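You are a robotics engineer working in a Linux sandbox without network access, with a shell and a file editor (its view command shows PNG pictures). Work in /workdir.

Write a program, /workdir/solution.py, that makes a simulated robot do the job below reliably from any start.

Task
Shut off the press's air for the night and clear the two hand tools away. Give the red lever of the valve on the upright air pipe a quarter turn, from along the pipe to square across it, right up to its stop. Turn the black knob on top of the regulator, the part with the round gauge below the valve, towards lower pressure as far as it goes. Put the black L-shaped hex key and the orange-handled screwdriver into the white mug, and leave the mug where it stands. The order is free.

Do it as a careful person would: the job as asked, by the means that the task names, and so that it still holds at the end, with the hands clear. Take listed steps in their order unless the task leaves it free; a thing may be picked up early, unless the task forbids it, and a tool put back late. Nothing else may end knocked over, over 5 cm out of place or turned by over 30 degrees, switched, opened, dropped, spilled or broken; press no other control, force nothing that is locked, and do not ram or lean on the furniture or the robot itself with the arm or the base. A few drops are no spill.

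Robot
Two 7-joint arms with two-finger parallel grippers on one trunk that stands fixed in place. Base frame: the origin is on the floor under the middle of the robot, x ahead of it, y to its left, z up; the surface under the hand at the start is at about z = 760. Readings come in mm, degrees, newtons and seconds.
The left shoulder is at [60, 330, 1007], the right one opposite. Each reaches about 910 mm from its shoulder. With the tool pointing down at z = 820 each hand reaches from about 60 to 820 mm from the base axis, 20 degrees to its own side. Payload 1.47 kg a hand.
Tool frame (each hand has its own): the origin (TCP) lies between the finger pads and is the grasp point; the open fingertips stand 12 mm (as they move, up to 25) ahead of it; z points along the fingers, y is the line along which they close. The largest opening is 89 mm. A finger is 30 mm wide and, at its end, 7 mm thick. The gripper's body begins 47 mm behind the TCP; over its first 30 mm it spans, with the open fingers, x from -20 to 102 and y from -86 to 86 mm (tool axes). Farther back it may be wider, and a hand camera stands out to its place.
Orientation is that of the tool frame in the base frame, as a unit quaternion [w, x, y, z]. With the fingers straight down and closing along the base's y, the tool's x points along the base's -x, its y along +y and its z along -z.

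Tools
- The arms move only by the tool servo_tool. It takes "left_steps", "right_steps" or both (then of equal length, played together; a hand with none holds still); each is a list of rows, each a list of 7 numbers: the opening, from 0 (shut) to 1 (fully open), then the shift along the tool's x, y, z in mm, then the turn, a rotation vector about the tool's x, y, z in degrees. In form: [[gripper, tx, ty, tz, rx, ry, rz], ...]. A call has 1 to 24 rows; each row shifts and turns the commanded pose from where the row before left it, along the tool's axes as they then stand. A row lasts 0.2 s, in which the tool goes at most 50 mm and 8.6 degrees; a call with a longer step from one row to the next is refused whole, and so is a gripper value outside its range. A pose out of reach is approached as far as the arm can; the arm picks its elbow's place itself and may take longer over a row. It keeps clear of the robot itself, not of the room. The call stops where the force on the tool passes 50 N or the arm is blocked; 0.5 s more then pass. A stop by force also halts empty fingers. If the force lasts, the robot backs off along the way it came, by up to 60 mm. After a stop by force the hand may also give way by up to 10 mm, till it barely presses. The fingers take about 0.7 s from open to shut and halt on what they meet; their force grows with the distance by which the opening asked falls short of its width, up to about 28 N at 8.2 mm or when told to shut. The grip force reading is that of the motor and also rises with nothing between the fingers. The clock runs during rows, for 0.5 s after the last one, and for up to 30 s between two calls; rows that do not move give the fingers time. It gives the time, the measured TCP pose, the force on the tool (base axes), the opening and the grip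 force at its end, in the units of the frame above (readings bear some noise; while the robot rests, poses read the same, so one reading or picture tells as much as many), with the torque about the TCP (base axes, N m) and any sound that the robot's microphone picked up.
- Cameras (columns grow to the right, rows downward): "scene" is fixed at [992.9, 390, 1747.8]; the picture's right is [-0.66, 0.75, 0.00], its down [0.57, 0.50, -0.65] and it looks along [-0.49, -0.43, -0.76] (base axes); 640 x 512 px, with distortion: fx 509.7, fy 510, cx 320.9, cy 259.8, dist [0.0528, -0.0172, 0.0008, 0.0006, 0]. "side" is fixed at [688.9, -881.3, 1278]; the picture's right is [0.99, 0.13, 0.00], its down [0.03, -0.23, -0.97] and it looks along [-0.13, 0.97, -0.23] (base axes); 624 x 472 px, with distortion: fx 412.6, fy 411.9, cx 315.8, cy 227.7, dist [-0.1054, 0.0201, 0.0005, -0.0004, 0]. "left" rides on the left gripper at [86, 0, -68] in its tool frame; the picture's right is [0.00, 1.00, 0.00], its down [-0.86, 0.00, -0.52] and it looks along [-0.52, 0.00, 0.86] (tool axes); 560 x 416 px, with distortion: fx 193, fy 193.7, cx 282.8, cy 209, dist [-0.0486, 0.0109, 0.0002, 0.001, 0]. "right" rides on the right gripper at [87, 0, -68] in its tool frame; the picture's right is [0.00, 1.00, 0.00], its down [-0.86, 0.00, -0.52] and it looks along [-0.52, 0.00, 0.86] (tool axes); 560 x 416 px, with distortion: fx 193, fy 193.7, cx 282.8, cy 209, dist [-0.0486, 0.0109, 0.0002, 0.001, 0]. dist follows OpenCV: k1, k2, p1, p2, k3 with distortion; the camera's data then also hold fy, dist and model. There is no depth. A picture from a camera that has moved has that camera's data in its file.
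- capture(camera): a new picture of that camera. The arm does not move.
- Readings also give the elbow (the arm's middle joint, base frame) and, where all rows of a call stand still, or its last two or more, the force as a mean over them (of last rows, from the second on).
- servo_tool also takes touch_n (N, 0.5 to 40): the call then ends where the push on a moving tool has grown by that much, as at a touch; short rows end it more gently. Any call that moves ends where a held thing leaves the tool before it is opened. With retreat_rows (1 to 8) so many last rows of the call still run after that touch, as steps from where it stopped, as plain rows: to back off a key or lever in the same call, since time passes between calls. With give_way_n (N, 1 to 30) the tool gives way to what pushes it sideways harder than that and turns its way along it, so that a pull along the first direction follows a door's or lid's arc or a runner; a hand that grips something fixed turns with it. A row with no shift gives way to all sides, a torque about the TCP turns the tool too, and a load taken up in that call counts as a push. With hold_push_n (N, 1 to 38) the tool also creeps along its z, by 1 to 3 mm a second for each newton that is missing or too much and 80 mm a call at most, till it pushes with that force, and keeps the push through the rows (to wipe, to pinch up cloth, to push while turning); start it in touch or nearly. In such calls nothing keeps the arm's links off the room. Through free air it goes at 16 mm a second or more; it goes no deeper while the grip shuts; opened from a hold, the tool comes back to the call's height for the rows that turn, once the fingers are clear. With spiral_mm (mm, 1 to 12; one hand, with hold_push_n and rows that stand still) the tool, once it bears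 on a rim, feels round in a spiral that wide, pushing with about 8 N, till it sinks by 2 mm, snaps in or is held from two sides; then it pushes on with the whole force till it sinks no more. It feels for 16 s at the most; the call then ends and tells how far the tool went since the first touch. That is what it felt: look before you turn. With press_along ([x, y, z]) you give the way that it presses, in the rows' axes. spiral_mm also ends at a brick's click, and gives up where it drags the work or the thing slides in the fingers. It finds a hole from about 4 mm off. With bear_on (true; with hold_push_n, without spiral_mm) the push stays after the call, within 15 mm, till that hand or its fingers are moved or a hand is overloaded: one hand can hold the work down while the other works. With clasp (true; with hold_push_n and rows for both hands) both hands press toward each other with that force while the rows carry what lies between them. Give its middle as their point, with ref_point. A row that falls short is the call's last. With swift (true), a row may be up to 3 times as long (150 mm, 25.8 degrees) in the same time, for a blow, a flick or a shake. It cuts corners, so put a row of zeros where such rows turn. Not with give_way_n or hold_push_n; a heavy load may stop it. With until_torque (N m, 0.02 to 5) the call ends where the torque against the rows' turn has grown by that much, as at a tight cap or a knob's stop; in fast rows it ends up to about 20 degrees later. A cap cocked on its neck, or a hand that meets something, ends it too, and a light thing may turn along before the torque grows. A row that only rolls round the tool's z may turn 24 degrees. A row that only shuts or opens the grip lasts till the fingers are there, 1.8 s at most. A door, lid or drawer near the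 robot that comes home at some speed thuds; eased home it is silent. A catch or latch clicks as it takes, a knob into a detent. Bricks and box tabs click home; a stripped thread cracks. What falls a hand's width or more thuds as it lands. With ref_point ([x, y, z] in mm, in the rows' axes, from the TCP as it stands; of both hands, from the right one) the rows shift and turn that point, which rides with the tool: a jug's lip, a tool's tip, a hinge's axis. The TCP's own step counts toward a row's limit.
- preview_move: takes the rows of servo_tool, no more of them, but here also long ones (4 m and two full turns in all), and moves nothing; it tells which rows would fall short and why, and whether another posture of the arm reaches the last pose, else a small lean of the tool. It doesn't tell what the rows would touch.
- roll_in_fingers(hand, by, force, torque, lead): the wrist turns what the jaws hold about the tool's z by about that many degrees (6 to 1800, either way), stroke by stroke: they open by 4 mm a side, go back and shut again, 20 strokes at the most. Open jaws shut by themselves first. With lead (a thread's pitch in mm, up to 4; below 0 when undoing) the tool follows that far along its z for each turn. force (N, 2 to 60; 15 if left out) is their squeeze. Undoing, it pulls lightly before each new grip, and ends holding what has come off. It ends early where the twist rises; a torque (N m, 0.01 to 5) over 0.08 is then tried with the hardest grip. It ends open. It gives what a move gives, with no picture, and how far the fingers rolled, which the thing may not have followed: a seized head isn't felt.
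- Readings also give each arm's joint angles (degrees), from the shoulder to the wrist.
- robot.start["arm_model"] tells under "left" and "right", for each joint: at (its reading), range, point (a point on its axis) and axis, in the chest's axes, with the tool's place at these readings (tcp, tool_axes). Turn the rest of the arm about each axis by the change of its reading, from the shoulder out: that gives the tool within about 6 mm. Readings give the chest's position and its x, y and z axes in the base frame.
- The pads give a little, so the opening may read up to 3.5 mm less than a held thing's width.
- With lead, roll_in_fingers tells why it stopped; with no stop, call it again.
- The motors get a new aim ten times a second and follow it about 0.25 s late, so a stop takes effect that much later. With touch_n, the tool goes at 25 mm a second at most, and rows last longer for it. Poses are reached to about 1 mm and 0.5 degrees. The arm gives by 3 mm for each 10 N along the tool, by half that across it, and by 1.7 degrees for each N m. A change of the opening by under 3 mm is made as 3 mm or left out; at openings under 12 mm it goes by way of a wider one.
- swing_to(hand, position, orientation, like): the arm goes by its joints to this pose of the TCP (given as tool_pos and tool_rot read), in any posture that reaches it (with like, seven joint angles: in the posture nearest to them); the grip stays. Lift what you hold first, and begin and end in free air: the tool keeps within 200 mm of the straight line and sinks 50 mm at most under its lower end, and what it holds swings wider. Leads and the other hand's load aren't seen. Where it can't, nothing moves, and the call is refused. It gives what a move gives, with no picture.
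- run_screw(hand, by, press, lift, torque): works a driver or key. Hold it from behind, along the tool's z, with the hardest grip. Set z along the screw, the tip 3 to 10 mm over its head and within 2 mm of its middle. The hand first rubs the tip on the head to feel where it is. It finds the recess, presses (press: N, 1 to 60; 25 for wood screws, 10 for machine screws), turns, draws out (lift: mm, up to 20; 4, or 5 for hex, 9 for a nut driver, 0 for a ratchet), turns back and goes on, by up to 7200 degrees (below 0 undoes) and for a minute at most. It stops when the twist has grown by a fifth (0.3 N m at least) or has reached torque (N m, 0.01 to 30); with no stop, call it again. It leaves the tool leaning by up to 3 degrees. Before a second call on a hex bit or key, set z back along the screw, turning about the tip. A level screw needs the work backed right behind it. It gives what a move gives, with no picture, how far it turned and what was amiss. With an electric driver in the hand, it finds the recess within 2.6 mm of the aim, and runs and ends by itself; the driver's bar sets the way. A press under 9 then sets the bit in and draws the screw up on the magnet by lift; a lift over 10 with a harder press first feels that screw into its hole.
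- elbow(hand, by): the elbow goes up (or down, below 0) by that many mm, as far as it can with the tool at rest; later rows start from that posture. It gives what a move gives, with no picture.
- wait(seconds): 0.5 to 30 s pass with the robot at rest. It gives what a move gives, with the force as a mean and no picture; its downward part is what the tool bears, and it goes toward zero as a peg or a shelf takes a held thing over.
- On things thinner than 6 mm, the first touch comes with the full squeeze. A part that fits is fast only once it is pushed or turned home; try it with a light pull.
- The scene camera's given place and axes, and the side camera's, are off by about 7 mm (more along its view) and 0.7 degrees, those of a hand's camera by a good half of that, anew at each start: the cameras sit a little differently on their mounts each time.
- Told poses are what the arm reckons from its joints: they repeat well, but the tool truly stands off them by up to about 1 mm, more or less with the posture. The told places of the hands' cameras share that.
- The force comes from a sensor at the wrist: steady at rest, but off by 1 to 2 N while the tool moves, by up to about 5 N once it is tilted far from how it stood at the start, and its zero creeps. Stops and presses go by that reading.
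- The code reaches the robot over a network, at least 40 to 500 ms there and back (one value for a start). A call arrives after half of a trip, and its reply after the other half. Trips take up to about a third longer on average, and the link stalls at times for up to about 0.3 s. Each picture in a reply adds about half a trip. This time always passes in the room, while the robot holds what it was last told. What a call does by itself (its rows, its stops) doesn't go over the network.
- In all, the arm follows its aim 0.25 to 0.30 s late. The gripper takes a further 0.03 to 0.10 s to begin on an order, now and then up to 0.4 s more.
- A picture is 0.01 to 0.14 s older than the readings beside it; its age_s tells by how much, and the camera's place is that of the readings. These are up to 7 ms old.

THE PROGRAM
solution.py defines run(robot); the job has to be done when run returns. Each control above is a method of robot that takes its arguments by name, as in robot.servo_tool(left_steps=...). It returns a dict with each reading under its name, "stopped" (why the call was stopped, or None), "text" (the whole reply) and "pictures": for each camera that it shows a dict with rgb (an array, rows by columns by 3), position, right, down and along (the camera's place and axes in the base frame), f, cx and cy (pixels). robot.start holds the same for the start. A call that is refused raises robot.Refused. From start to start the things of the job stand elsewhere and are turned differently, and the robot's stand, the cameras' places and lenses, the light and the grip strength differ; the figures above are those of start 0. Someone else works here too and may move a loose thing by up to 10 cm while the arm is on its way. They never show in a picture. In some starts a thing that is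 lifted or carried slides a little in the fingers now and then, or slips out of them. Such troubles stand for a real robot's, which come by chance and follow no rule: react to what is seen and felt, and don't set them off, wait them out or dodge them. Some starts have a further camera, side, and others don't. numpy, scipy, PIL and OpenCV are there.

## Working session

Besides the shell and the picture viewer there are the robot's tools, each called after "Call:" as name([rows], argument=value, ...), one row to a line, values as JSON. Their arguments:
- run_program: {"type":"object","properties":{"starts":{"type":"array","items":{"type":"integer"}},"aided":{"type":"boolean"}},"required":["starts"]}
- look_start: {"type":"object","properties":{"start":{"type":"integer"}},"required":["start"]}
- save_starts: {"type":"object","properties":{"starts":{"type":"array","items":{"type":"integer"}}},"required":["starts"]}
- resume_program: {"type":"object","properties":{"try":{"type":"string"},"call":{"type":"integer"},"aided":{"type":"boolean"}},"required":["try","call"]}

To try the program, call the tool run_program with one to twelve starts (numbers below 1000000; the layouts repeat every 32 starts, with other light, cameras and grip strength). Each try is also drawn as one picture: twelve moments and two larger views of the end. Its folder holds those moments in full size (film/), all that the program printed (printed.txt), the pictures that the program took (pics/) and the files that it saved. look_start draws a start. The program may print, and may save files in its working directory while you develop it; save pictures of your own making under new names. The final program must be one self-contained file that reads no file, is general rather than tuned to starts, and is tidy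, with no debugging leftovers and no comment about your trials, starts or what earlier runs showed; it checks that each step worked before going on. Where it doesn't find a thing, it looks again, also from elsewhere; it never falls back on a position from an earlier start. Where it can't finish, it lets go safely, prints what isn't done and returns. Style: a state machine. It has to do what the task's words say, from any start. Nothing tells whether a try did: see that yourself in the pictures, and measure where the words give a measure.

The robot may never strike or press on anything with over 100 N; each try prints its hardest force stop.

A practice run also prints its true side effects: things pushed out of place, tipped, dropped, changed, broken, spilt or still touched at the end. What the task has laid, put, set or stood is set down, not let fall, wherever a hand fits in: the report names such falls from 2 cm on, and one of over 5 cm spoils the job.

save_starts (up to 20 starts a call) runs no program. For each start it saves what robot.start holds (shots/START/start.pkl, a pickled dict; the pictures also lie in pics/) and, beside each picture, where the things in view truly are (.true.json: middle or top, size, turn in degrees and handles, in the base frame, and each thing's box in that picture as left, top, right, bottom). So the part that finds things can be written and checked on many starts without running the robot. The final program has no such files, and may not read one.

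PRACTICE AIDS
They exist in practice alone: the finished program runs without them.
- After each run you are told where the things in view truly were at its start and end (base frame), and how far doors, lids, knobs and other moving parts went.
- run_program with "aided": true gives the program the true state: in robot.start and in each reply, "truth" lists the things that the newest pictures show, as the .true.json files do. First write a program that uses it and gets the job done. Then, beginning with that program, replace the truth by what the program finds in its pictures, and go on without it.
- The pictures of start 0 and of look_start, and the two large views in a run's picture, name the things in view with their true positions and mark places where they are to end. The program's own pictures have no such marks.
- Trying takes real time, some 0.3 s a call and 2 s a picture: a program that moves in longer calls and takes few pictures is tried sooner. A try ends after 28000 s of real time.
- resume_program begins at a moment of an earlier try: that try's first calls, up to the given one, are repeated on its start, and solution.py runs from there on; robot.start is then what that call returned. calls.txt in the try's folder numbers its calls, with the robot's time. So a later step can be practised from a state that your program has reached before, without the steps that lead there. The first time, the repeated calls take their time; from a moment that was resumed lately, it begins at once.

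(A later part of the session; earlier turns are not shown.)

```bash
cd /workdir; cat src/e_ways.py src/i_eyes.py
```

```text
# ---------------------------------------------------------------- ways to do the work

SHUT_FINGERS = np.vstack([chain((x, 7 * side, tip_reach(0)), (x, 12 * side, tip_reach(0) - 36), 37)
                          for x in (-15, 15) for side in (-1, 1)])


@dataclass
class Push:
    """How the shut fingers lie against the lever's trailing side; they roll with it and bear on its far end."""
    fitting: tuple
    radius: float
    attitude: np.ndarray     # of the tool at the lever's stop

    def pose(self, angle, gap=0.0):
        """The tool's pose, and how far the fingers reach past the lever's front face."""
        lever = lever_pose(self.fitting, angle)
        R = self.attitude @ turn(Z, 86 - angle)
        edges = SHUT_FINGERS @ R.T @ lever[1]
        x = 11 - edges[:, 0].max()
        beside = edges[np.abs(edges[:, 0] + x) <= SLEEVE_HALF[0] + 0.5]
        if not len(beside):
            beside = edges
        y = -SLEEVE_HALF[1] - gap - beside[:, 1].max()
        tips = edges[::37]
        reach = tips[tips[:, 1] > tips[:, 1].max() - 3, 0].max() + x + SLEEVE_HALF[0]
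        return (out_of(lever, (x, y, self.radius - tips[:, 2].mean())), R), reach

    def angle(self, tcp):
        """How far the lever is turned when the fingers bear on it from there."""
        return min(np.arange(0, 105, 0.5), key=lambda angle: np.linalg.norm(self.pose(angle)[0][0] - tcp))


def lever_work(fitting, angle):
    """Stand off, go in beside the lever, push it round, ease off, come out."""
    options = []
    for yaw, pitch, radius, roll in itertools.product(range(-30, 31, 10), (-12, 0, 12), (90, 76), (0, 90, -90)):
        push = Push(fitting, radius, fitting[1] @ aimed(yaw, pitch) @ turn(Z, roll))
        arc, reaches = zip(*(push.pose(a) for a in np.linspace(angle, 96, 7)))
        if min(reaches) > 9:
            first, last = push.pose(angle, 8)[0], push.pose(90, 8)[0]
            poses = [backed(first, 90), first, *arc[1:], last, backed(last, 90)]
            cost = (15 - min(reaches)) / 4 + (abs(yaw) + abs(pitch)) / 40 + (90 - radius) / 10 + (roll == 0)
            options.append(Option(poses, cost, detail=push))
    return Work(options, [Leg(0)] + [Leg(0, ("lever",), slack=2)] * 9, hardest=2)


KNOB_OPENING = 52.0


def knob_work(fitting):
    """Stand off, then go round the knob from the start of a stroke to its end."""
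    centre = out_of(fitting, KNOB + 22.5 * Z)
    options = []
    for middle, stroke, pitch, ahead in itertools.product(range(-48, 49, 6), (54, 38, 24, 14), (12, 4, 20), (11, 16)):
        grips = [backed((centre, fitting[1] @ aimed(middle + part * stroke, pitch)), ahead) for part in (-0.5, 0, 0.5)]
        cost = 80 / stroke + abs(pitch - 12) / 16 + (ahead - 11) / 5
        options.append(Option([backed(grips[0], 80), *grips], cost, detail=(stroke, ahead)))
    return Work(options, [Leg(KNOB_OPENING)] + [Leg(KNOB_OPENING, ("knob",), slack=2)] * 3, hardest=2)


def pinch(tool, point, along, pitch, roll=0.0, camera_behind=True):
    """The pose for taking a lying bar: the fingers aim at the point and lean along the bar by pitch."""
    along = unit(along * (1, 1, 0))
    R = turn(along, roll) @ turn(np.cross(along, Z), pitch) @ axes(-Z, -along if camera_behind else along)
    lowest = (np.vstack([tip_corners(tool.thickness), tip_corners(tool.opening)]) @ R.T)[:, 2].min()
    height = BENCH + tool.tip_clearance - lowest
    return point + R[:, 2] * (height - point[2]) / R[2, 2], R


def grips(tool, pose):
    """Grips by the end that stays on top in the mug, each with its cost."""
    along = pose[1][:, 0]
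    if tool is KEY:
        return [(pinch(KEY, out_of(pose, (-42, 0, 0)), along, 0), 0)]
    if tool is RAISED_KEY:
        return [(pinch(tool, out_of(pose, (-38 + pitch / 8, 0, 0)), along, pitch, roll, behind),
                 abs(pitch) / 30 + abs(roll) / 15)
                for (pitch, behind), roll in itertools.product(
                    ((0, True), (12, True), (-12, True), (24, False), (34, False)), (0, 12, -12))]
    return [(pinch(DRIVER, out_of(pose, (3 + pitch / 8, 0, 0)), along, pitch, roll, behind),
             abs(pitch) / 12 + abs(roll) / 5)
            for (pitch, behind), roll in itertools.product(
                ((0, True), (10, True), (-10, True), (0, False), (12, False), (22, False)), (0, 6, -6))]


def stances(tool, world):
    """Ways for a tool to stand in the mug: its yaw and lean, its foot's place and a cost.

    The key leans on the far wall and leaves the near half free; the handle goes down where there is most room.
    """
    floor = world.mug[0] + MUG_FLOOR * Z
    spots = np.array([(x, y, 0) for x in range(-18, 19, 2) for y in range(-18, 19, 2)])
    heights = chain((0, 0, 4), (0, 0, MUG_RIM - MUG_FLOOR), 8)
    for yaw, lean in itertools.product(range(0, 360, 20), (13, 19) if tool.name == KEY.name else (3, 9, 15)):
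        if tool.name == KEY.name:
            yield yaw, lean, floor + (17 - lean) * heading(yaw) + 14 * Z, abs(lean - 13) / 12
            continue
        axis = spots[:, None] + heights + heights[:, 2:] * np.tan(np.radians(lean)) * heading(yaw)
        room = MUG_INNER - np.linalg.norm(axis[..., :2], axis=2).max(1)
        for foot, top in world.in_mug.values():
            room = np.minimum(room, heap(chain(foot, top, 20), 2.5)(axis).min(1) + 2)
        for gap in (4, 12):
            yield yaw, lean, floor + spots[room.argmax()] + gap * Z, max(0, 27 - room.max()) / 3 + gap / 12


def placings(tool, held, stands):
    """The poses over the mug, in it and drawn back for a tool held at this pose in the hand, with their cost."""
    foot = out_of(held, tool.foot)
    upright = axes(-held[1][:, 0], Z).T
    for yaw, lean, spot, cost in stands:
        tip = turn(Z, yaw) @ turn(Y, lean)
        R = tip @ upright
        inside = (spot - R @ foot, R)
        way_in, way_out = (tip[:, 2], -R[:, 2]) if tool is DRIVER else (Z, unit(Z - R[:, 2]))
        yield [shifted(inside, (MUG_RIM + 24 - spot[2]) * way_in), inside, shifted(inside, 85 * way_out)], cost


def in_hand(grip, pose):
    return into(grip, pose[0]), grip[1].T @ pose[1]


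def taking_legs(tool):
    on_bench = (tool.name, "bench") + (DRIVER.name,) * (tool is RAISED_KEY)
    return [Leg(tool.opening), Leg(tool.opening, on_bench, slack=2), Leg(tool.thickness, on_bench, True, 2)]


def pick_work(tool, pose, world):
    """Stand off, take the tool, lift it, and stand it in the mug."""
    options, stands = [], list(stances(tool, world))
    for grip, cost in grips(tool, pose):
        held = in_hand(grip, pose)
        taking = [backed(grip, 80), grip, shifted(grip, 120 * Z)]
        options += [Option(taking + poses, cost + more, load_of(tool, held))
                    for poses, more in placings(tool, held, stands)]
    placing = [Leg(tool.thickness, (tool.name,), True), Leg(tool.thickness, (tool.name,), True, 2),
               Leg(tool.release, (tool.name,), slack=1)]
    return Work(options, taking_legs(tool) + placing, hardest=1)


def pinches(tool, pose, shoulder):
    """Grips that are good enough to slide a tool over the bench: the key anywhere, the screwdriver by its shaft."""
    if tool is KEY:
        part, spots = KEY, [((x, 0, 0), X) for x in (-32, -5, 21)] + [((45, 22, 0), Y)]
        twists = ((0, 0), (0, 20))
    else:
        part, spots = SHAFT, [((x, 0, 0), X) for x in (-30, -55, -75)]
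        twists = ((0, 0), (12, 0), (22, 0), (0, 20), (12, 20), (12, 35), (22, 35))
    leans = {(pitch, side * roll, side * skew) for pitch, (roll, skew), side
             in itertools.product((0, 15, 28, 38, 48, 57), twists, (1, -1)) if pitch > 30 or not skew}
    for (spot, line), way, (pitch, roll, skew) in itertools.product(spots, (1, -1), sorted(leans)):
        along = turn(Z, skew) @ pose[1] @ line * way
        if not pitch or along @ (pose[0] - shoulder) > 0:
            ahead = (15 / np.cos(np.radians(pitch)) - 5) * (pitch > 0)
            yield (pinch(part, out_of(pose, spot) + ahead * along, along, pitch, roll, camera_behind=False),
                   pitch / 30 + (roll / 12) ** 2 + (skew / 20) ** 2)


def way_clear(tool, world):
    """The shortest slide that takes a tool well clear of the other one without pushing that."""
    own = load_of(tool, world.on_bench[tool.name])
    for name, pose in world.on_bench.items():
        if name == tool.name:
            continue
        balls = load_of(TOOLS[name], pose)
        ways = heading(np.arange(0, 360, 15))[:, None] * np.arange(0, 120, 4)[:, None]
        gaps = (heap(balls[:, :3], balls[:, 3])(ways[:, :, None] + own[:, :3]) - own[:, 3]).min(2)
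        gentle = np.minimum.accumulate(gaps, axis=1) >= min(gaps[0, 0], 5) - 1.5
        lengths = np.where(gentle & (gaps > 12), np.linalg.norm(ways, axis=2), np.inf)
        return ways[np.unravel_index(lengths.argmin(), lengths.shape)]
    return np.zeros(3)


def sliding_legs(tool):
    """The legs for standing off, taking, parting from the other tool and carrying."""
    off, taking, carrying = taking_legs(tool)
    return off, taking, replace(carrying, touches=("bench", *TOOLS)), carrying


def fetch_work(tool, world, shoulder, lift):
    """Stand off, pinch the tool where it can be reached, take it to a handier place at that lift, come away."""
    pose, options = world.on_bench[tool.name], []
    places, clear = list(handy_places(tool, world, shoulder)), way_clear(tool, world)
    for grip, cost in pinches(tool, pose, shoulder):
        held = in_hand(grip, pose)
        for shift, more in places:
            there = shifted(grip, shift)
            poses = [backed(grip, 70), grip, shifted(grip, clear + Z), shifted(grip, clear + lift * Z),
                     shifted(there, lift * Z), there, shifted(backed(there, 50), 40 * Z)]
            options.append(Option(poses, cost + more, load_of(tool, held), shifted(pose, shift)))
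    off, taking, parting, carrying = sliding_legs(KEY if tool is KEY else SHAFT)
    return Work(options, [off, taking, parting, carrying, carrying, carrying, taking], hardest=1)


def handy_places(tool, world, shoulder):
    """Shifts that bring a tool well inside the free part of the bench, each with its cost."""
    point = out_of(world.on_bench[tool.name], (20 if tool is KEY else -20) * X)
    others = [pose[0] for name, pose in world.on_bench.items() if name != tool.name]
    for distance, yaw in itertools.product((110, 180, 260), range(0, 360, 24)):
        place = point + distance * heading(yaw)
        x, y, _ = into(world.fitting, place)
        reach, to_mug = span(place, shoulder), span(place, world.mug[0])
        if -480 < x < -90 and -280 < y < 30 and reach < max(590, span(point, shoulder) - 30):
            astray = max(0, to_mug - 330) + sum(max(0, span(place, there) - 200) for there in others)
            yield (distance * heading(yaw),
                   distance / 300 + max(0, reach - 520) / 40 + max(0, 220 - to_mug) / 30 + astray / 120)


LEANINGS = tuple(itertools.product((-42, -62), (90, -90, 75, -75, 105, -105)))


def leaning_key(driver, along, across, flipped):
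    """The key with its short arm on the bench and its long arm on the screwdriver's shaft, there and at that angle."""
    yaw, rise = bearing(driver[1][:, 0]) + across, propped_slope(driver, KEY_PROP, along)
    middle = out_of(driver, along * X) + ((KEY_BEND - KEY_PROP) * np.cos(np.radians(rise)) - KEY_BEND) * heading(yaw)
    return tilted(lying(KEY, *middle[:2], yaw, flipped), rise)


def propping_grips(key):
    return [pinch(KEY, out_of(key, 21 * X), key[1][:, 0], 0, camera_behind=behind) for behind in (True, False)]


def pinch_work(key):
    """Stand off and pinch the key as for propping it."""
    return Work([Option([backed(grip, 70), grip]) for grip in propping_grips(key)], taking_legs(KEY)[:2], hardest=1)


def prop_work(world, which, lift):
    """Stand off, pinch the key, bring it before the shaft, raise its long arm, lay that on the shaft, come away."""
    pose, options, clear = world.on_bench[KEY.name], [], way_clear(KEY, world)
    leaning = leaning_key(world.on_bench[DRIVER.name], *which, flipped=pose[1][2, 2] < 0)
    along = unit(leaning[1][:, 0] * (1, 1, 0))
    before = shifted(tilted(leaning, -slope(leaning)), (58 * along if lift < 20 else 0) + lift * Z)
    raised = shifted(tilted(leaning, 4), max(lift, 7) * Z)
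    for grip in propping_grips(pose):
        hand = in_hand(pose, grip)
        keys = [shifted(pose, clear + Z), shifted(pose, clear + lift * Z), before,
                shifted(raised, 58 * along * (lift < 20)), raised, shifted(leaning, 2 * Z)]
        poses = [(out_of(key, hand[0]), key[1] @ hand[1]) for key in keys]
        options.append(Option([backed(grip, 70), grip, *poses, backed(poses[-1], 70)],
                              np.linalg.norm(pose[0] - leaning[0]) / 300, load_of(KEY, in_hand(grip, pose)), leaning))
    off, taking, laying, carrying = sliding_legs(KEY)
    return Work(options, [off, taking, laying, carrying, carrying, carrying, laying, laying,
                          replace(laying, width=KEY.release, loaded=False)], hardest=1)


def look_work(target, distances, downs, yaws):
    """Poses from which the hand's camera looks at the target; the first of each list is liked best."""
    options = []
    for (i, distance), (j, down), yaw in itertools.product(enumerate(distances), enumerate(downs), yaws):
        R = aimed(yaw, down - CAMERA_TILT)
        camera = target - distance * aimed(yaw, down)[:, 2]
        options.append(Option([(camera - R @ CAMERA_AT, R)], (i + j) / 2 + abs(yaw - np.mean(yaws)) / 60))
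    return Work(options, [Leg(WIDEST)])


# ---------------------------------------------------------------- looking

PIPE_SPOTS = ((850, 100), (800, 430), (850, -200), (950, 0), (950, 350), (750, -400))
BENCH_SPOTS = ((-520, -130), (-300, -200), (-300, 0), (-560, -340), (-560, 50), (-150, -120), (-430, -380))
CLOSE_BY, FROM_AFAR = (240, 300, 370), (370, 330, 410)
FINDERS = {"mug": find_mug, DRIVER.name: find_driver, KEY.name: find_key}
LEAST_MATCH = {"fitting": 0.5, "mug": 0.4, DRIVER.name: 0.55, KEY.name: 0.48}
DOUBT = 0.12             # a match that is this near to the least one is worth another look


class Eyes:
    """Looks with the hands' cameras and keeps the world up to date."""

    def __init__(self, robot, body, world):
        self.robot, self.body, self.world = robot, body, world
        self.of_fingers = {hand: [View(robot.start["pictures"][hand], body.pose(hand))] for hand in HANDS}
        self.of_fitting = []
        self.of_scene = View(robot.start["pictures"]["scene"])
        self.offsets = {}
        self.last_states = {}
        self.shifts = itertools.cycle(((0, 0), (50, 60), (-40, -60), (60, -40), (-40, 50)))

    def capture(self, camera):
        return self.robot.capture(camera=camera)["pictures"][camera]

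    def view(self, hand):
        """A new picture with open fingers; the first few of each hand also tell how its camera is mounted."""
        self.body.grip(hand, WIDEST)
        view = View(self.capture(hand), self.body.pose(hand))
        if len(self.of_fingers[hand]) < 5:
            self.of_fingers[hand].append(view)
            self.offsets[hand] = camera_offset(self.of_fingers[hand])
        for each in self.of_fingers[hand] + [view]:
            each.mount(self.offsets[hand])
        return view

    def look(self, target, distances, downs, yaws):
        """Take a camera to where it sees the target and give its picture, or None if neither gets there."""
        route = self.body.best_route(look_work(np.array(target, float), distances, downs, yaws))
        if route is None:
            return None
        self.body.begin(route, WIDEST)
        return self.view(route.hand)

    def look_down(self, target, distances, fan=30):
        yaws = bearing(self.world.fitting[1][:, 0]) + np.arange(-fan, fan + 1, 15)
        return self.look(target, distances, (90, 80, 68), yaws)

    def locate_fitting(self):
        """Look along the back of the bench for the red lever, then make sure of it from close by."""
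        world = self.world
        for x, y in PIPE_SPOTS:
            view = self.look((x, y, 930), (520, 580, 640), (26, 34), bearing((x, y / 2)) + np.arange(-20, 21, 10))
            for close in (False, True):
                state, score = find_fitting(view) if view else (None, 0.0)
                world.fitting = standing(*state[[0, 1, 3]]) if score > LEAST_MATCH["fitting"] else None
                if world.fitting is None:
                    break
                if close:
                    self.note_fitting(view)
                    return True
                view = self.look(out_of(world.fitting, (-20, -45, 1020)), (300, 260, 340), (22, 30),
                                 state[3] + np.arange(-20, 21, 10))
        return False

    def note_fitting(self, view):
        """Fit the fitting and the bench's edge to all the pictures that were taken before the lever was moved."""
        world = self.world
        if world.lever < 3 and len(self.of_fitting) < 6:
            self.of_fitting.append(view)
            state = np.array([*world.fitting[0], bearing(world.fitting[1][:, 0]), 0, 0])
            state, _ = refine(self.of_fitting, fitting_outline(0, BENCH_EDGE), state, (3, 3, 0, 3, 0, 0))
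            world.fitting = standing(*state[[0, 1, 3]])

    def pointer(self, hand, outline, pivot):
        """The angle of the lever or of the gauge's needle, or None if it can't be made out."""
        view = self.view(hand)
        self.note_fitting(view)
        angle, score = find_pointer(view, outline, self.world.fitting, pivot)
        return angle if score > 0.55 else None

    def note(self, name, view, state):
        """Enter a thing in the world."""
        world = self.world
        if name == "mug":
            world.mug = standing(*state[:2], find_handle(view, state[:3]))
        elif name == DRIVER.name:
            world.on_bench[name] = DRIVER_OUTLINE.pose(state)
        else:
            driver = world.on_bench.get(DRIVER.name)
            state[4] = key_slope(view, KEY_OUTLINE.pose(state), driver) if driver else 0.0
            state, _ = refine([view], KEY_OUTLINE, state, (2, 2, 0, 2, 0, 0))
            world.on_bench[name] = KEY_OUTLINE.pose(state)
        self.last_states[name] = state

    def confirm(self, name, view):
        """Find a thing again near its last place, where a weaker match will do; tells whether it was found."""
        last = self.last_states[name]
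        state, score = FINDERS[name](view, self.world.fitting, last)
        unmoved = span(state, last) < 8 and abs(wrap(state[3] - last[3])) < 6
        found = score > LEAST_MATCH[name] - DOUBT * unmoved
        if found:
            self.note(name, view, state)
        return found

    def seek(self, name, views, spots):
        """Find a thing in these pictures, adding more from above it or the spots till it is sure; tells if it was."""
        least, finds, doubted = LEAST_MATCH[name], [], []
        while True:
            finds += [(*FINDERS[name](view, self.world.fitting), view) for view in views[len(finds):]]
            state, score, best_view = max(finds, key=lambda find: find[1], default=(None, 0.0, None))
            if abs(score - least) < DOUBT and all(span(state, place) > 40 for place in doubted):
                doubted.append(state)
                view = self.look_down((*state[:2], BENCH), CLOSE_BY)
            elif score < least + DOUBT and spots:
                view = self.look_down(*spots.pop(0))
            else:
                break
            if view:
                views.append(view)
                self.note_fitting(view)
        if score > least:
            self.note(name, best_view, state)
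        return score > least

    def look_into_mug(self):
        """Note where the mug stands and what is in it; gives the picture, or None if the mug is not where it was."""
        world = self.world
        for _ in range(3):
            place = world.mug[0]
            view = self.look_down(place + MUG_RIM * Z, (260, 300, 350), fan=90)
            if not view or not self.confirm("mug", view):
                return None
            if np.linalg.norm(world.mug[0] - place) < 12:
                break
        if orange_in_mug(view, world.mug[0]) > 0.05:
            world.in_mug[DRIVER.name] = (np.zeros(3), (MUG_RIM - MUG_FLOOR) * Z)
        else:
            world.in_mug.clear()
            yaw, depth = streak_in_mug(view, world.mug[0])
            if depth > 0.17:
                world.in_mug[KEY.name] = (4 * heading(yaw), 33 * heading(yaw) + (MUG_RIM - MUG_FLOOR) * Z)
        return view

    def mug_has_moved(self):
        """Whether the fixed camera now shows bare bench where it showed the mug."""
        view = View(self.capture("scene"))
        moved = bared_bench(self.of_scene, view, self.world.mug[0]) > 0.12
        if moved:
            self.of_scene = view
        return moved

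    def survey(self):
        """Find the mug and the tools that are not in it, first where they were last, then from ever other spots."""
        world, shift = self.world, next(self.shifts)
        spots = [((*self.last_states[name][:2], BENCH), CLOSE_BY) for name in (KEY.name, DRIVER.name)
                 if name in self.last_states and name not in world.in_mug]
        spots += [(out_of(world.fitting, (*np.add(spot, shift), BENCH)), FROM_AFAR) for spot in BENCH_SPOTS]
        views = []
        view = world.mug and self.look_into_mug()
        view = view or self.seek("mug", views, spots) and self.look_into_mug()
        if view:
            views.append(view)
        else:
            world.mug, world.in_mug = None, {}
        for name in (DRIVER.name, KEY.name):
            if name in world.in_mug or not self.seek(name, views, spots):
                world.on_bench.pop(name, None)
```

```bash
cd /workdir; ls runs | tail -30; for d in runs/029*; do echo "== $d"; awk '/TURN_KNOB/{f=1} /CHOOSE|RECOVER/{f=0} f' $d/printed.txt | cut -c1-190; done | head -220
```

```text
025_start204
025_start205
025_start206
025_start207
025_start208
025_start209
025_start210
025_start211
026_start107
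026_start203
027_start107
027_start17
027_start203
027_start8
028_start107
028_start17
028_start203
028_start8
029_start139
029_start150
029_start151
029_start153
029_start154
029_start159
029_start161
029_start171
029_start185
029_start186
029_start203
029_start235
== runs/029_start139
#60 t=95 cpu=12 TURN_KNOB knob turn_knob None left n4 cost 4.1
     #65 t=106 l n18 [840.6, 147.1, 981.3] F [1.3, -5.2, -0.4] w 32.5 [0.04, 0.15, -0.21]  
     #69 t=120 l n18 [842.0, 148.2, 981.1] F [0.8, -4.3, -0.4] w 32.8 [0.17, 0.35, -0.14]  
     #73 t=131 l n18 [841.3, 148.1, 981.2] F [0.0, -2.6, -0.4] w 33.2 [0.04, -0.1, -0.1]  
     #77 t=141 l n18 [842.3, 149.3, 981.4] F [2.3, -0.4, -0.3] w 32.5 [-0.21, -0.26, -0.07] stopped in row 18 (left hand): the torque grew by the amount asked; the com 
     #83 t=149 l n18 [839.1, 157.5, 981.2] F [0.5, -1.9, 0.0] w 33.2 [0.12, -0.04, 0.13] stopped in row 2 (left hand): the torque grew by the amount asked; the comm 
   picture 09 left
   camera_offset [[1.25, 2.16, -3.65]]
   fitting [849.4 251.5   0.4  -0. ] err [-0.6  1.5  0.4  0. ]
   find_pointer [133.59, 0.8199999928474426]
== runs/029_start150
#38 t=64 cpu=7 TURN_KNOB knob turn_knob None right n4 cost 4.3
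     #43 t=75 r n13 [839.9, -46.5, 981.3] F [2.8, -2.2, 0.3] w 32.3 [-0.11, 0.25, 0.12] stopped in row 8 (right hand): the torque grew by the amount asked; the com 
     #48 t=84 r n13 [840.3, -47.0, 980.6] F [3.0, -1.8, 0.5] w 32.3 [-0.13, 0.34, 0.08] stopped in row 9 (right hand): the torque grew by the amount asked; the com 
     #53 t=93 r n13 [839.7, -45.1, 981.1] F [3.5, -2.2, 0.6] w 32.3 [0.25, 0.06, 0.21] stopped in row 5 (right hand): the torque grew by the amount asked; the com 
   picture 06 right
   camera_offset [[-2.68, -4.15, 6.74]]
   fitting [850.5  51.4   0.1  -0. ] err [0.5 1.4 0.1 0. ]
   find_pointer [53.75, 0.9399999976158142]
Setback in 'turn_knob': the gauge still shows pressure.
#62 t=104 cpu=9 TURN_KNOB knob turn_knob None right n4 cost 4.5
     #67 t=117 r n13 [839.8, -47.8, 981.7] F [4.0, -3.4, 0.4] w 33.3 [0.17, 0.01, 0.12] stopped in row 10 (right hand): the torque grew by the amount asked; the co 
     #72 t=126 r n13 [840.1, -47.5, 981.8] F [2.0, -2.3, 1.4] w 33.3 [-0.15, 0.36, 0.18] stopped in row 11 (right hand): the torque grew by the amount asked; the co 
     #77 t=135 r n13 [840.3, -47.1, 981.6] F [3.3, -4.0, 1.9] w 33.3 [0.15, 0.36, 0.02] stopped in row 9 (right hand): the torque grew by the amount asked; the com 
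     #82 t=144 r n13 [840.5, -48.5, 982.4] F [3.2, -1.2, 1.3] w 33.3 [-0.02, 0.32, 0.17] stopped in row 12 (right hand): the torque grew by the amount asked; the co 
     #87 t=151 r n13 [839.2, -42.5, 981.0] F [4.0, -2.6, -0.1] w 33.3 [0.24, 0.18, 0.12] stopped in row 2 (right hand): the torque grew by the amount asked; the com 
   picture 08 right
   fitting [850.2  51.5   0.1  -0. ] err [0.2 1.5 0.1 0. ]
   find_pointer [132.38, 0.9200000166893005]
== runs/029_start151
#44 t=83 cpu=10 TURN_KNOB knob turn_knob None right n4 cost 4.5
     #49 t=98 r n13 [839.8, -50.3, 981.6] F [-2.6, -1.0, 0.5] w 32.3 [0.02, -0.05, -0.26]  
     #53 t=107 r n13 [840.1, -50.4, 982.5] F [-1.7, -1.3, 0.6] w 32.8 [0.03, 0.03, -0.26]  
     #57 t=116 r n13 [839.7, -50.7, 982.5] F [-1.7, -0.6, 1.9] w 33.2 [-0.06, 0.26, -0.21]  
     #61 t=125 r n13 [839.7, -50.5, 982.2] F [-2.6, -1.2, 0.7] w 33.2 [0.13, -0.14, -0.07]  
     #65 t=135 r n13 [839.4, -50.9, 983.1] F [-4.4, -2.3, 0.5] w 32.8 [-0.01, 0.07, -0.26]  
     #69 t=144 r n13 [839.0, -46.2, 982.1] F [3.1, 2.3, -0.6] w 32.3 [0.24, -0.11, 0.0] stopped in row 8 (right hand): the torque grew by the amount asked; the com 
     #75 t=155 r n13 [839.8, -43.1, 980.4] F [1.0, 0.5, -0.6] w 33.2 [0.08, -0.28, -0.2] stopped in row 2 (right hand): the torque grew by the amount asked; the com 
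   picture 07 right
   camera_offset [[-3.58, -1.03, -0.5]]
   fitting [849.6  49.9   0.2  -0. ] err [-0.4 -0.1  0.2  0. ]
   find_pointer [131.64, 0.7799999713897705]
== runs/029_start153
#40 t=59 cpu=10 TURN_KNOB knob turn_knob None right n4 cost 4.7
     #45 t=72 r n13 [888.6, -99.4, 980.8] F [-1.6, -3.2, 0.0] w 32.4 [-0.23, 0.19, -0.15]  
     #49 t=79 r n13 [888.4, -99.4, 981.4] F [-1.3, -3.9, 0.1] w 33.1 [-0.15, -0.08, -0.21]  
     #53 t=89 r n13 [888.7, -99.4, 980.2] F [-1.1, -5.1, -0.2] w 33.1 [0.03, -0.07, -0.14]  
     #57 t=98 r n13 [889.2, -99.5, 980.3] F [4.2, -5.1, -0.3] w 32.4 [-0.12, 0.01, -0.18]  
     #61 t=106 r n13 [888.2, -99.5, 980.6] F [-4.2, -3.3, -0.3] w 32.8 [0.04, 0.05, -0.16]  
     #65 t=112 r n13 [888.1, -93.9, 980.6] F [-0.4, -1.7, -0.6] w 33.1 [0.1, -0.07, 0.12] stopped in row 6 (right hand): the torque grew by the amount asked; the com 
     #70 t=117 r n13 [888.5, -92.1, 980.7] F [1.0, -0.9, -0.6] w 33.1 [-0.11, 0.18, 0.11] stopped in row 2 (right hand): the torque grew by the amount asked; the com 
   picture 07 right
   fitting [898.9   0.6   0.3  -0. ] err [-1.1  0.6  0.3  0. ]
   find_pointer [129.56, 0.8799999952316284]
== runs/029_start154
#54 t=90 cpu=9 TURN_KNOB knob turn_knob None left n4 cost 4.6
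     #59 t=104 l n13 [888.8, 99.6, 980.7] F [-0.4, -3.7, 0.3] w 32.5 [-0.02, 0.29, -0.21]  
     #63 t=115 l n13 [888.7, 99.7, 981.1] F [0.5, -3.6, 2.5] w 32.8 [-0.05, 0.07, -0.14]  
     #67 t=126 l n13 [888.2, 99.3, 980.9] F [0.5, -1.8, 0.6] w 33.2 [0.0, 0.35, -0.19]  
     #71 t=137 l n13 [888.5, 99.3, 981.2] F [0.3, -3.5, 0.5] w 33.2 [-0.04, -0.02, -0.12]  
     #75 t=145 l n13 [888.4, 99.2, 981.4] F [-0.2, -3.1, 1.0] w 32.8 [-0.03, 0.21, -0.17]  
     #79 t=152 l n13 [888.5, 104.1, 981.3] F [0.5, -1.3, 2.3] w 32.5 [-0.02, 0.12, 0.04] stopped in row 8 (left hand): the torque grew by the amount asked; the comm 
     #85 t=162 l n13 [887.5, 107.5, 981.0] F [-0.1, -0.8, 1.3] w 33.2 [0.29, 0.42, -0.06] stopped in row 2 (left hand): the torque grew by the amount asked; the comm 
   picture 07 left
   camera_offset [[8.72, -1.44, -5.26]]
   fitting [898.7 200.8   0.3  -0. ] err [-1.3  0.8  0.3  0. ]
   find_pointer [129.67, 0.8799999952316284]
== runs/029_start159
#38 t=65 cpu=8 TURN_KNOB knob turn_knob None right n4 cost 4.4
     #43 t=80 r n13 [842.0, -49.1, 983.1] F [-4.5, -3.4, 0.3] w 32.4 [-0.01, -0.16, -0.15]  
     #47 t=90 r n13 [842.1, -49.1, 982.4] F [-3.2, -1.9, 0.0] w 33.3 [0.04, 0.11, -0.14]  
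     #51 t=101 r n13 [842.6, -48.7, 981.6] F [0.3, -2.9, 0.1] w 33.3 [-0.3, 0.22, -0.19]  
     #55 t=110 r n13 [842.2, -49.0, 981.9] F [-1.1, -1.5, 0.7] w 32.7 [-0.33, 0.26, -0.19]  
     #59 t=118 r n13 [841.8, -49.0, 982.7] F [-3.7, -1.9, 1.4] w 32.4 [-0.35, 0.12, -0.14]  
     #63 t=126 r n13 [842.2, -44.4, 982.9] F [-0.7, -2.3, 0.1] w 33.3 [0.08, -0.05, 0.17] stopped in row 4 (right hand): the torque grew by the amount asked; the com 
     #68 t=132 r n13 [841.2, -43.1, 982.9] F [-1.1, -0.8, 0.2] w 33.3 [0.06, -0.24, 0.08] stopped in row 2 (right hand): the torque grew by the amount asked; the com 
   picture 06 right
   camera_offset [[-1.37, -3.39, -2.17]]
   fitting [850.8  52.    0.3  -0. ] err [0.8 2.  0.3 0. ]
   find_pointer [132.38, 0.7400000095367432]
== runs/029_start161
#40 t=69 cpu=8 TURN_KNOB knob turn_knob None right n4 cost 4.2
     #45 t=82 r n13 [841.5, -50.2, 981.1] F [-2.9, -3.6, 0.4] w 32.9 [0.08, 0.53, 0.09]  
     #49 t=92 r n13 [841.5, -50.1, 981.5] F [2.8, -5.2, 0.1] w 32.5 [0.09, -0.24, -0.14]  
     #53 t=100 r n13 [841.3, -50.1, 981.6] F [-2.0, -6.2, 0.8] w 33.2 [-0.08, 0.17, -0.06]  
     #57 t=110 r n13 [841.3, -50.2, 981.5] F [-2.9, -3.7, 1.4] w 33.2 [-0.06, 0.2, 0.09]  
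     #61 t=119 r n13 [841.7, -50.1, 981.4] F [1.3, -3.7, 2.7] w 32.9 [-0.1, 0.25, -0.07]  
     #65 t=127 r n13 [840.0, -46.1, 980.7] F [1.2, 0.0, 0.4] w 32.9 [0.05, 0.03, -0.11] stopped in row 7 (right hand): the torque grew by the amount asked; the com 
     #71 t=136 r n13 [840.0, -45.9, 980.9] F [0.7, -0.4, 1.0] w 32.5 [0.11, -0.22, -0.08] stopped in row 6 (right hand): the torque grew by the amount asked; the com 
   picture 06 right
   camera_offset [[2.8, -0.44, -1.71]]
   fitting [850.2  51.7   0.2  -0. ] err [0.2 1.7 0.2 0. ]
   find_pointer [130.92, 0.8199999928474426]
== runs/029_start171
#55 t=87 cpu=13 TURN_KNOB knob turn_knob None left n4 cost 4.0
     #60 t=101 l n18 [842.1, 148.8, 980.3] F [-3.2, -1.5, 0.1] w 32.5 [-0.26, -0.01, -0.23]  
     #64 t=110 l n18 [842.5, 148.8, 980.7] F [-3.8, -1.0, 0.2] w 32.8 [-0.35, 0.07, -0.13]  
     #68 t=122 l n18 [842.8, 149.0, 980.9] F [-3.9, 2.2, 0.6] w 33.2 [-0.29, 0.19, -0.11]  
     #72 t=135 l n18 [842.7, 151.1, 980.6] F [2.2, -0.8, 0.4] w 32.8 [-0.11, 0.18, -0.01] stopped in row 16 (left hand): the torque grew by the amount asked; the com 
     #77 t=141 l n18 [840.2, 157.6, 980.7] F [0.5, 0.5, 1.9] w 33.2 [0.05, 0.46, -0.28] stopped in row 2 (left hand): the torque grew by the amount asked; the comm 
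   picture 09 left
   camera_offset [[-1.83, 2.9, 2.59]]
   fitting [851.6 251.2  -0.   -0. ] err [ 1.6  1.2 -0.   0. ]
   find_pointer [130.24, 0.8500000238418579]
== runs/029_start185
#39 t=61 cpu=10 TURN_KNOB knob turn_knob None right n4 cost 4.7
     #44 t=72 r n13 [892.4, -103.0, 982.5] F [-4.4, -1.0, 1.0] w 32.4 [0.01, -0.07, -0.16]  
     #48 t=80 r n13 [892.7, -102.7, 982.7] F [0.2, 0.5, 2.5] w 33.1 [0.12, -0.05, -0.14]  
     #53 t=88 r n13 [892.7, -102.7, 980.9] F [-1.2, -2.8, 1.4] w 33.1 [0.03, 0.0, -0.19]  
     #57 t=96 r n13 [892.6, -102.9, 980.6] F [-1.6, -4.1, 0.9] w 32.4 [-0.06, 0.52, -0.19]  
     #62 t=105 r n13 [892.6, -102.9, 982.5] F [-6.0, -2.0, 1.7] w 32.9 [-0.01, 0.12, -0.25]  
     #66 t=113 r n13 [893.1, -99.8, 982.0] F [-1.5, -0.7, 0.2] w 32.4 [0.05, -0.07, -0.23] stopped in row 11 (right hand): the torque grew by the amount asked; the co 
     #71 t=120 r n13 [889.3, -97.8, 980.3] F [-0.8, 0.1, 0.2] w 33.1 [-0.14, 0.26, -0.09] stopped in row 2 (right hand): the torque grew by the amount asked; the com 
   picture 07 right
   fitting [900.    0.6   0.1  -0. ] err [0.  0.6 0.1 0. ]
   find_pointer [131.12, 0.949999988079071]
== runs/029_start186
#51 t=81 cpu=10 TURN_KNOB knob turn_knob None left n4 cost 4.6
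     #56 t=93 l n13 [889.9, 100.1, 980.7] F [-4.8, -0.6, 0.4] w 32.4 [0.06, 0.3, -0.09]  
     #60 t=102 l n13 [890.4, 100.4, 980.4] F [0.0, 2.2, 0.6] w 32.8 [0.03, 0.1, -0.07]  
     #64 t=110 l n13 [890.0, 100.2, 980.8] F [-0.7, 2.5, 0.3] w 33.2 [-0.06, -0.2, -0.05]  
     #68 t=120 l n13 [890.2, 100.2, 980.6] F [-1.2, 1.4, 0.4] w 33.2 [-0.02, 0.41, -0.18]  
     #72 t=130 l n13 [890.3, 100.0, 981.0] F [-0.3, -2.7, 2.8] w 32.4 [0.01, 0.37, -0.26]  
     #76 t=138 l n13 [889.1, 103.5, 980.3] F [1.1, -3.4, 0.2] w 32.4 [0.07, -0.02, -0.32] stopped in row 9 (left hand): the torque grew by the amount asked; the comm 
     #81 t=145 l n13 [889.0, 106.9, 981.6] F [-0.4, -0.6, 0.5] w 33.2 [0.19, 0.27, -0.04] stopped in row 2 (left hand): the torque grew by the amount asked; the comm 
   picture 07 left
   camera_offset [[-1.22, 3.14, -1.71]]
   fitting [900.  200.3   0.1  -0. ] err [0.  0.3 0.1 0. ]
   find_pointer [132.7, 0.9599999785423279]
== runs/029_start203
#54 t=77 cpu=13 TURN_KNOB knob turn_knob None left n4 cost 4.5
     #59 t=89 l n18 [842.6, 148.7, 983.0] F [-1.4, 1.5, 1.0] w 32.3 [0.08, -0.02, -0.14]  
     #63 t=98 l n18 [842.3, 148.6, 982.5] F [-2.5, 2.6, 1.7] w 32.8 [-0.22, 0.09, 0.02]  
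     #67 t=108 l n18 [842.8, 148.8, 981.9] F [-1.9, 4.3, 1.0] w 33.2 [-0.04, 0.08, -0.12]  
     #72 t=119 l n18 [844.0, 150.3, 981.6] F [2.4, -1.5, 0.0] w 32.3 [0.02, 0.11, 0.17] stopped in row 18 (left hand): the torque grew by the amount asked; the com 
     #77 t=125 l n18 [841.2, 157.9, 982.3] F [0.9, 1.4, 1.0] w 33.2 [0.08, 0.16, -0.1] stopped in row 2 (left hand): the torque grew by the amount asked; the comm 
   picture 09 left
   camera_offset [[-4.85, -0.62, 11.08]]
   fitting [850.1 250.8   0.5  -0. ] err [0.1 0.8 0.5 0. ]
   find_pointer [129.08, 0.8500000238418579]
== runs/029_start235
#55 t=87 cpu=13 TURN_KNOB knob turn_knob None left n4 cost 4.1
     #60 t=100 l n18 [841.7, 147.1, 980.8] F [-2.7, 0.8, 0.1] w 32.5 [0.04, -0.28, -0.06]  
     #64 t=110 l n18 [842.0, 147.5, 980.4] F [-2.9, 1.7, -0.3] w 32.8 [-0.31, -0.06, 0.13]  
     #68 t=119 l n18 [841.4, 147.2, 980.9] F [-2.0, 2.4, 1.1] w 33.3 [-0.29, 0.04, -0.12]  
     #72 t=129 l n18 [842.6, 148.9, 980.8] F [1.0, 0.6, 0.2] w 32.5 [0.11, 0.15, -0.05] stopped in row 18 (left hand): the torque grew by the amount asked; the com 
     #78 t=138 l n18 [841.0, 156.2, 980.8] F [0.8, 1.6, -0.2] w 33.3 [0.03, 0.06, -0.14] stopped in row 2 (left hand): the torque grew by the amount asked; the comm 
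   picture 09 left
   camera_offset [[0.72, -0.14, -7.18]]
   fitting [849.9 248.6   0.3  -0. ] err [-0.1 -1.4  0.3  0. ]
   find_pointer [131.73, 0.800000011920929]
```

```bash
cd /workdir; sed -n 36,50p runs/029_start150/calls.txt | cut -c1-260; cat > solution.py <<'EOF'
import numpy as np
from scipy.spatial.transform import Rotation
def run(robot):
    r = robot.start
    h = 'right'
    def R(r):
        w,x,y,z = r[h+'_tool_rot']; return Rotation.from_quat([x,y,z,w]).as_matrix()
    up = np.array([0,0,1.])@R(r)
    R0 = R(r)
    def show(r):
        k = [t for t in r.get('truth', []) if 'knob' in t['name'] or 'regul' in t['name']]
        print(round(np.degrees(Rotation.from_matrix(R(r)@R0.T).as_rotvec()[2]),1), r[h+'_tool_pos'], 'F', r[h+'_ft_force'], 'T', r[h+'_torque'], r[h+'_width'], r[h+'_finger_force'], r['stopped'], r.get('sound'))
    show(r)
    for i in range(13):
        r = robot.servo_tool(right_steps=[[0,0,0,0,*(up*2.92)]], ref_point=[0,0,11])
        show(r)
    print(r['text'])
    print(' '*3000)
EOF
```

```text
36 62.0 s swing_to
37 63.5 s swing_to
38 63.7 s capture
39 66.3 s servo_tool
40 68.3 s servo_tool
41 71.1 s servo_tool
42 72.5 s servo_tool
43 75.2 s servo_tool
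44 77.2 s servo_tool
45 78.3 s servo_tool
46 80.1 s servo_tool
47 81.3 s servo_tool
48 84.4 s servo_tool
49 85.6 s servo_tool
50 87.1 s servo_tool
```

Call:
resume_program(try="029_start150", call=42, aided=true)

```text
start 150: the program ran to its end; ended at 86 s after 13 calls; force stops 0; side effects: air knob is still touched; picture: runs/030_start150/film.png
truly, at the start (base frame, mm): red air valve middle [821.0, 50.0, 1179.0], turned to 0.0 degrees (shut 90.0, open 0.0); pressure knob middle [850.0, -45.0, 971.0], turned to 200.0 degrees (shut 0.0, open 320.0); hex key middle [503.0, 62.0, 762.0], turned -77.0 degrees; mug middle [444.0, -156.0, 807.0], turned -10.0 degrees; cross screwdriver middle [721.0, -166.0, 775.0], turned 51.0 degrees
truly, at the end (base frame, mm): red air valve middle [821.0, 50.0, 1179.0], turned to 0.0 degrees (shut 90.0, open 0.0); pressure knob middle [850.0, -45.0, 971.0], turned to 161.1 degrees (shut 0.0, open 320.0); hex key middle [503.0, 62.0, 762.0], turned -77.0 degrees; mug middle [444.0, -156.0, 807.0], turned -10.0 degrees; cross screwdriver middle [721.0, -166.0, 775.0], turned 51.0 degrees; gauge needle middle [808.0, -42.0, 936.0], turned to 110.5 degrees (shut 0.0, open 270.0); white spring guide middle [1054.0, -53.0, 768.0], turned -87.0 degrees; white spring guide middle [1069.0, -55.0, 768.0], turned -86.0 degrees; white spring guide middle [1058.0, -124.0, 768.0], turned 90.0 degrees; white spring guide middle [1073.0, -126.0, 768.0], turned -86.0 degrees; white spring guide middle [1084.0, -53.0, 768.0], turned -92.0 degrees; white spring guide middle [1087.0, -122.0, 768.0], turned -88.0 degrees; white spring guide middle [1099.0, -55.0, 768.0], turned -91.0 degrees; white spring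 guide middle [1061.0, -194.0, 768.0], turned -84.0 degrees; white spring guide middle [1102.0, -122.0, 768.0], turned -91.0 degrees; white spring guide middle [1114.0, -56.0, 768.0], turned -91.0 degrees
truly, parts that move: red air valve turns from 90 (shut) to 0 (open) degrees: 0 at the start, 0 to 0 on the way, 0 at the end; pressure knob turns from 0 (shut) to 320 (open) degrees: 200 at the start, 161.1 to 200 on the way, 161.1 at the end; gauge needle turns from 0 (shut) to 270 (open) degrees: 110.5 at the start, 110.5 to 110.5 on the way, 110.5 at the end
```

```bash
cd /workdir; cut -c1-400 runs/030_start150/printed.txt | head -50; grep -n "stopped in row" -r runs/00[1-9]*/printed.txt | head -3 | cut -c1-600
```

```text
0.0 [840.0, -42.6, 980.9] F [1.9, -3.8, -0.2] T [0.01, 0.26, 0.23] 32.3 27.5 None None
2.5 [839.9, -43.1, 981.0] F [-0.1, -4.3, -0.4] T [0.12, -0.33, -0.02] 32.3 27.9 None None
5.6 [839.7, -43.6, 981.0] F [-0.1, -4.5, -0.3] T [0.16, -0.34, -0.08] 32.3 27.8 None None
8.6 [839.8, -44.2, 981.1] F [0.1, -3.9, -0.2] T [0.12, -0.33, -0.04] 32.3 27.8 None None
11.4 [839.8, -44.7, 981.2] F [0.2, -3.7, 0.4] T [-0.02, 0.4, -0.18] 32.3 28.0 None None
14.2 [839.9, -45.0, 981.1] F [-1.9, -3.4, 0.1] T [-0.07, 0.24, -0.14] 32.3 27.3 None None
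17.3 [839.9, -45.5, 981.5] F [-0.5, -3.0, 0.8] T [-0.07, 0.44, -0.18] 32.3 27.8 None None
20.1 [840.0, -46.0, 981.6] F [0.0, -3.3, 1.2] T [-0.07, 0.48, -0.13] 32.3 27.8 None None
23.0 [840.0, -46.7, 981.4] F [-0.4, -3.6, 0.5] T [0.19, -0.2, -0.16] 32.3 27.8 None None
26.0 [840.4, -47.3, 981.7] F [2.6, -2.7, 1.1] T [-0.11, 0.46, -0.23] 32.3 28.0 None None
28.7 [840.5, -47.8, 981.8] F [2.7, -3.3, 1.7] T [-0.12, 0.5, -0.23] 32.3 28.0 None None
31.8 [840.7, -48.3, 981.8] F [0.0, -3.3, 0.8] T [-0.1, 0.35, -0.28] 32.3 28.2 None None
35.0 [840.9, -48.8, 981.9] F [-2.1, -4.4, 0.9] T [-0.07, 0.42, -0.25] 32.3 27.3 None None
37.6 [840.9, -49.5, 981.7] F [0.5, -3.6, 1.0] T [-0.04, 0.42, -0.27] 32.3 28.0 None None
time_s: 85.4
left_tool_pos: [264.1, 471.2, 1312.2]
left_tool_rot: [-0.008, 0.953, 0.301, 0.024]
left_ft_force: [-0.6, -0.7, -0.1]
left_torque: [0.1, -0.1, 0.0]
left_width: 88.7
left_finger_force: 0.1
left_joint angles: [-33.2, -25.0, -0.8, 80.0, -0.4, 122.1, 1.0]
left_elbow: [-4.0, 288.9, 1295.1]
right_tool_pos: [840.9, -49.5, 981.7]
right_tool_rot: [-0.134, 0.762, 0.165, 0.612]
right_ft_force: [0.5, -3.6, 1.0]
right_torque: [-0.04, 0.42, -0.27]
right_width: 32.3
right_finger_force: 28.0
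right_joint angles: [40.2, 69.9, -60.2, 67.7, -30.0, -40.7, 77.5]
right_elbow: [307.2, -182.0, 1082.8]
right joints allow a turn about the tool's z of: [360.0, -340.0]
chest position: [0.1, -0.3, 1007.0]
chest axes: [[1.0, 0.0, 0.0], [0.0, 1.0, 0.0001], [0.0, -0.0001, 1.0]]
                                                                                                                                                                                                                                                                                                                                                                                                                
runs/003_start0/printed.txt:29:go right t 29.4 [764.2, -74.0, 928.9] q [-0.4, 65.3, 31.7, 92.8, -6.9, -64.8, -25.0] F [-1.1, 1.2, 1.5] T [-0.09, 0.21, -0.27] w 88.8 0.1 stopped in row 4 (right hand): the force on the tool passed its limit at 71 N (the readings are from after the stop); the commanded pose is now the measured one []
runs/006_start0/printed.txt:40:turn right t 78.8 [838.6, -46.9, 979.7] q [-21.5, 83.4, 84.9, 78.2, -159.6, 50.5, 84.5] F [-0.5, -1.1, 1.2] T [-0.06, 0.08, -0.08] w 32.4 27.9 stopped in row 3 (right hand): the torque grew by the amount asked; the commanded pose is now the measured one []
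runs/008_start1/printed.txt:5:t=57 touch 69.0 | left [806.8, 117.9, 1171.1] F [0.2, 0.1, 0.0] T [0.06, -0.05, -0.06] w 0.0 18.5 stopped in row 4 (left hand): the force on the tool changed by as much as was asked; the commanded pose now lies on the row's line, as far along as the tool got 
```

```bash
cd /workdir; sed -i 's/for i in range(13):/for i in range(10):/; s/up\*2.92/up*1.5/' solution.py
```

```text
(no output)
```

Call:
resume_program(try="029_start150", call=86, aided=true)

```text
start 150: the program ran to its end; ended at 160 s after 10 calls; force stops 0; side effects: air knob is still touched; picture: runs/031_start150/film.png
truly, at the start (base frame, mm): red air valve middle [821.0, 50.0, 1179.0], turned to 0.0 degrees (shut 90.0, open 0.0); pressure knob middle [850.0, -45.0, 971.0], turned to 200.0 degrees (shut 0.0, open 320.0); hex key middle [503.0, 62.0, 762.0], turned -77.0 degrees; mug middle [444.0, -156.0, 807.0], turned -10.0 degrees; cross screwdriver middle [721.0, -166.0, 775.0], turned 51.0 degrees
truly, at the end (base frame, mm): red air valve middle [821.0, 50.0, 1179.0], turned to 0.0 degrees (shut 90.0, open 0.0); pressure knob middle [850.0, -45.0, 971.0], turned to -0.0 degrees (shut 0.0, open 320.0); hex key middle [503.0, 62.0, 762.0], turned -77.0 degrees; mug middle [444.0, -156.0, 807.0], turned -10.0 degrees; cross screwdriver middle [721.0, -166.0, 775.0], turned 51.0 degrees; gauge needle middle [808.0, -40.0, 925.0], turned to 1.1 degrees (shut 0.0, open 270.0); white spring guide middle [1054.0, -53.0, 768.0], turned -87.0 degrees; white spring guide middle [1069.0, -55.0, 768.0], turned -86.0 degrees; white spring guide middle [1058.0, -124.0, 768.0], turned 90.0 degrees; white spring guide middle [1084.0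, -53.0, 768.0], turned -92.0 degrees; white spring guide middle [1073.0, -126.0, 768.0], turned -86.0 degrees; white spring guide middle [1087.0, -122.0, 768.0], turned -88.0 degrees; white spring guide middle [1099.0, -55.0, 768.0], turned -91.0 degrees; white spring guide middle [1061.0, -194.0, 768.0], turned -84.0 degrees; white spring guide middle [1102.0, -122.0, 768.0], turned -91.0 degrees; white spring guide middle [1114.0, -56.0, 768.0], turned -91.0 degrees
truly, parts that move: red air valve turns from 90 (shut) to 0 (open) degrees: 0 at the start, 0 to 0 on the way, 0 at the end; pressure knob turns from 0 (shut) to 320 (open) degrees: 200 at the start, -0 to 200 on the way, -0 at the end; gauge needle turns from 0 (shut) to 270 (open) degrees: 135 at the start, 1.1 to 135 on the way, 1.1 at the end
```

```bash
cd /workdir; cut -c1-400 runs/031_start150/printed.txt | head -12
```

```text
0.0 [839.2, -42.4, 980.9] F [1.9, -3.7, -0.6] T [0.0, -0.12, 0.03] 33.3 27.5 None None
0.3 [839.1, -42.5, 980.9] F [4.4, -1.8, -0.8] T [0.06, -0.15, -0.54] 33.3 27.9 None None
2.0 [838.9, -42.8, 980.9] F [4.6, -1.8, -0.6] T [0.07, -0.13, -0.47] 33.3 27.9 None None
3.6 [838.7, -43.1, 981.1] F [4.5, -1.1, -0.2] T [0.18, -0.25, -0.25] 33.3 27.5 None None
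5.1 [838.6, -43.4, 981.1] F [4.3, -1.0, 0.4] T [0.12, -0.04, -0.43] 33.3 28.0 None None
6.8 [838.1, -43.4, 981.1] F [5.3, -0.9, 1.6] T [0.28, -0.06, -0.4] 33.3 28.3 None None
8.3 [838.1, -43.8, 981.2] F [5.1, -0.4, 1.5] T [-0.03, -0.12, -0.32] 33.3 28.3 None None
10.3 [837.9, -44.4, 981.2] F [6.6, -0.3, 1.7] T [0.06, -0.15, -0.29] 32.6 27.5 None None
11.6 [837.9, -44.8, 981.3] F [3.8, -1.1, 2.3] T [0.07, 0.0, -0.24] 32.6 27.7 None None
13.1 [838.2, -45.3, 981.4] F [0.9, -2.8, 2.9] T [0.22, -0.03, -0.29] 32.6 27.9 None None
14.4 [838.2, -45.6, 981.4] F [2.5, -3.1, 2.1] T [0.09, -0.09, -0.16] 32.3 27.7 None None
time_s: 159.8
```

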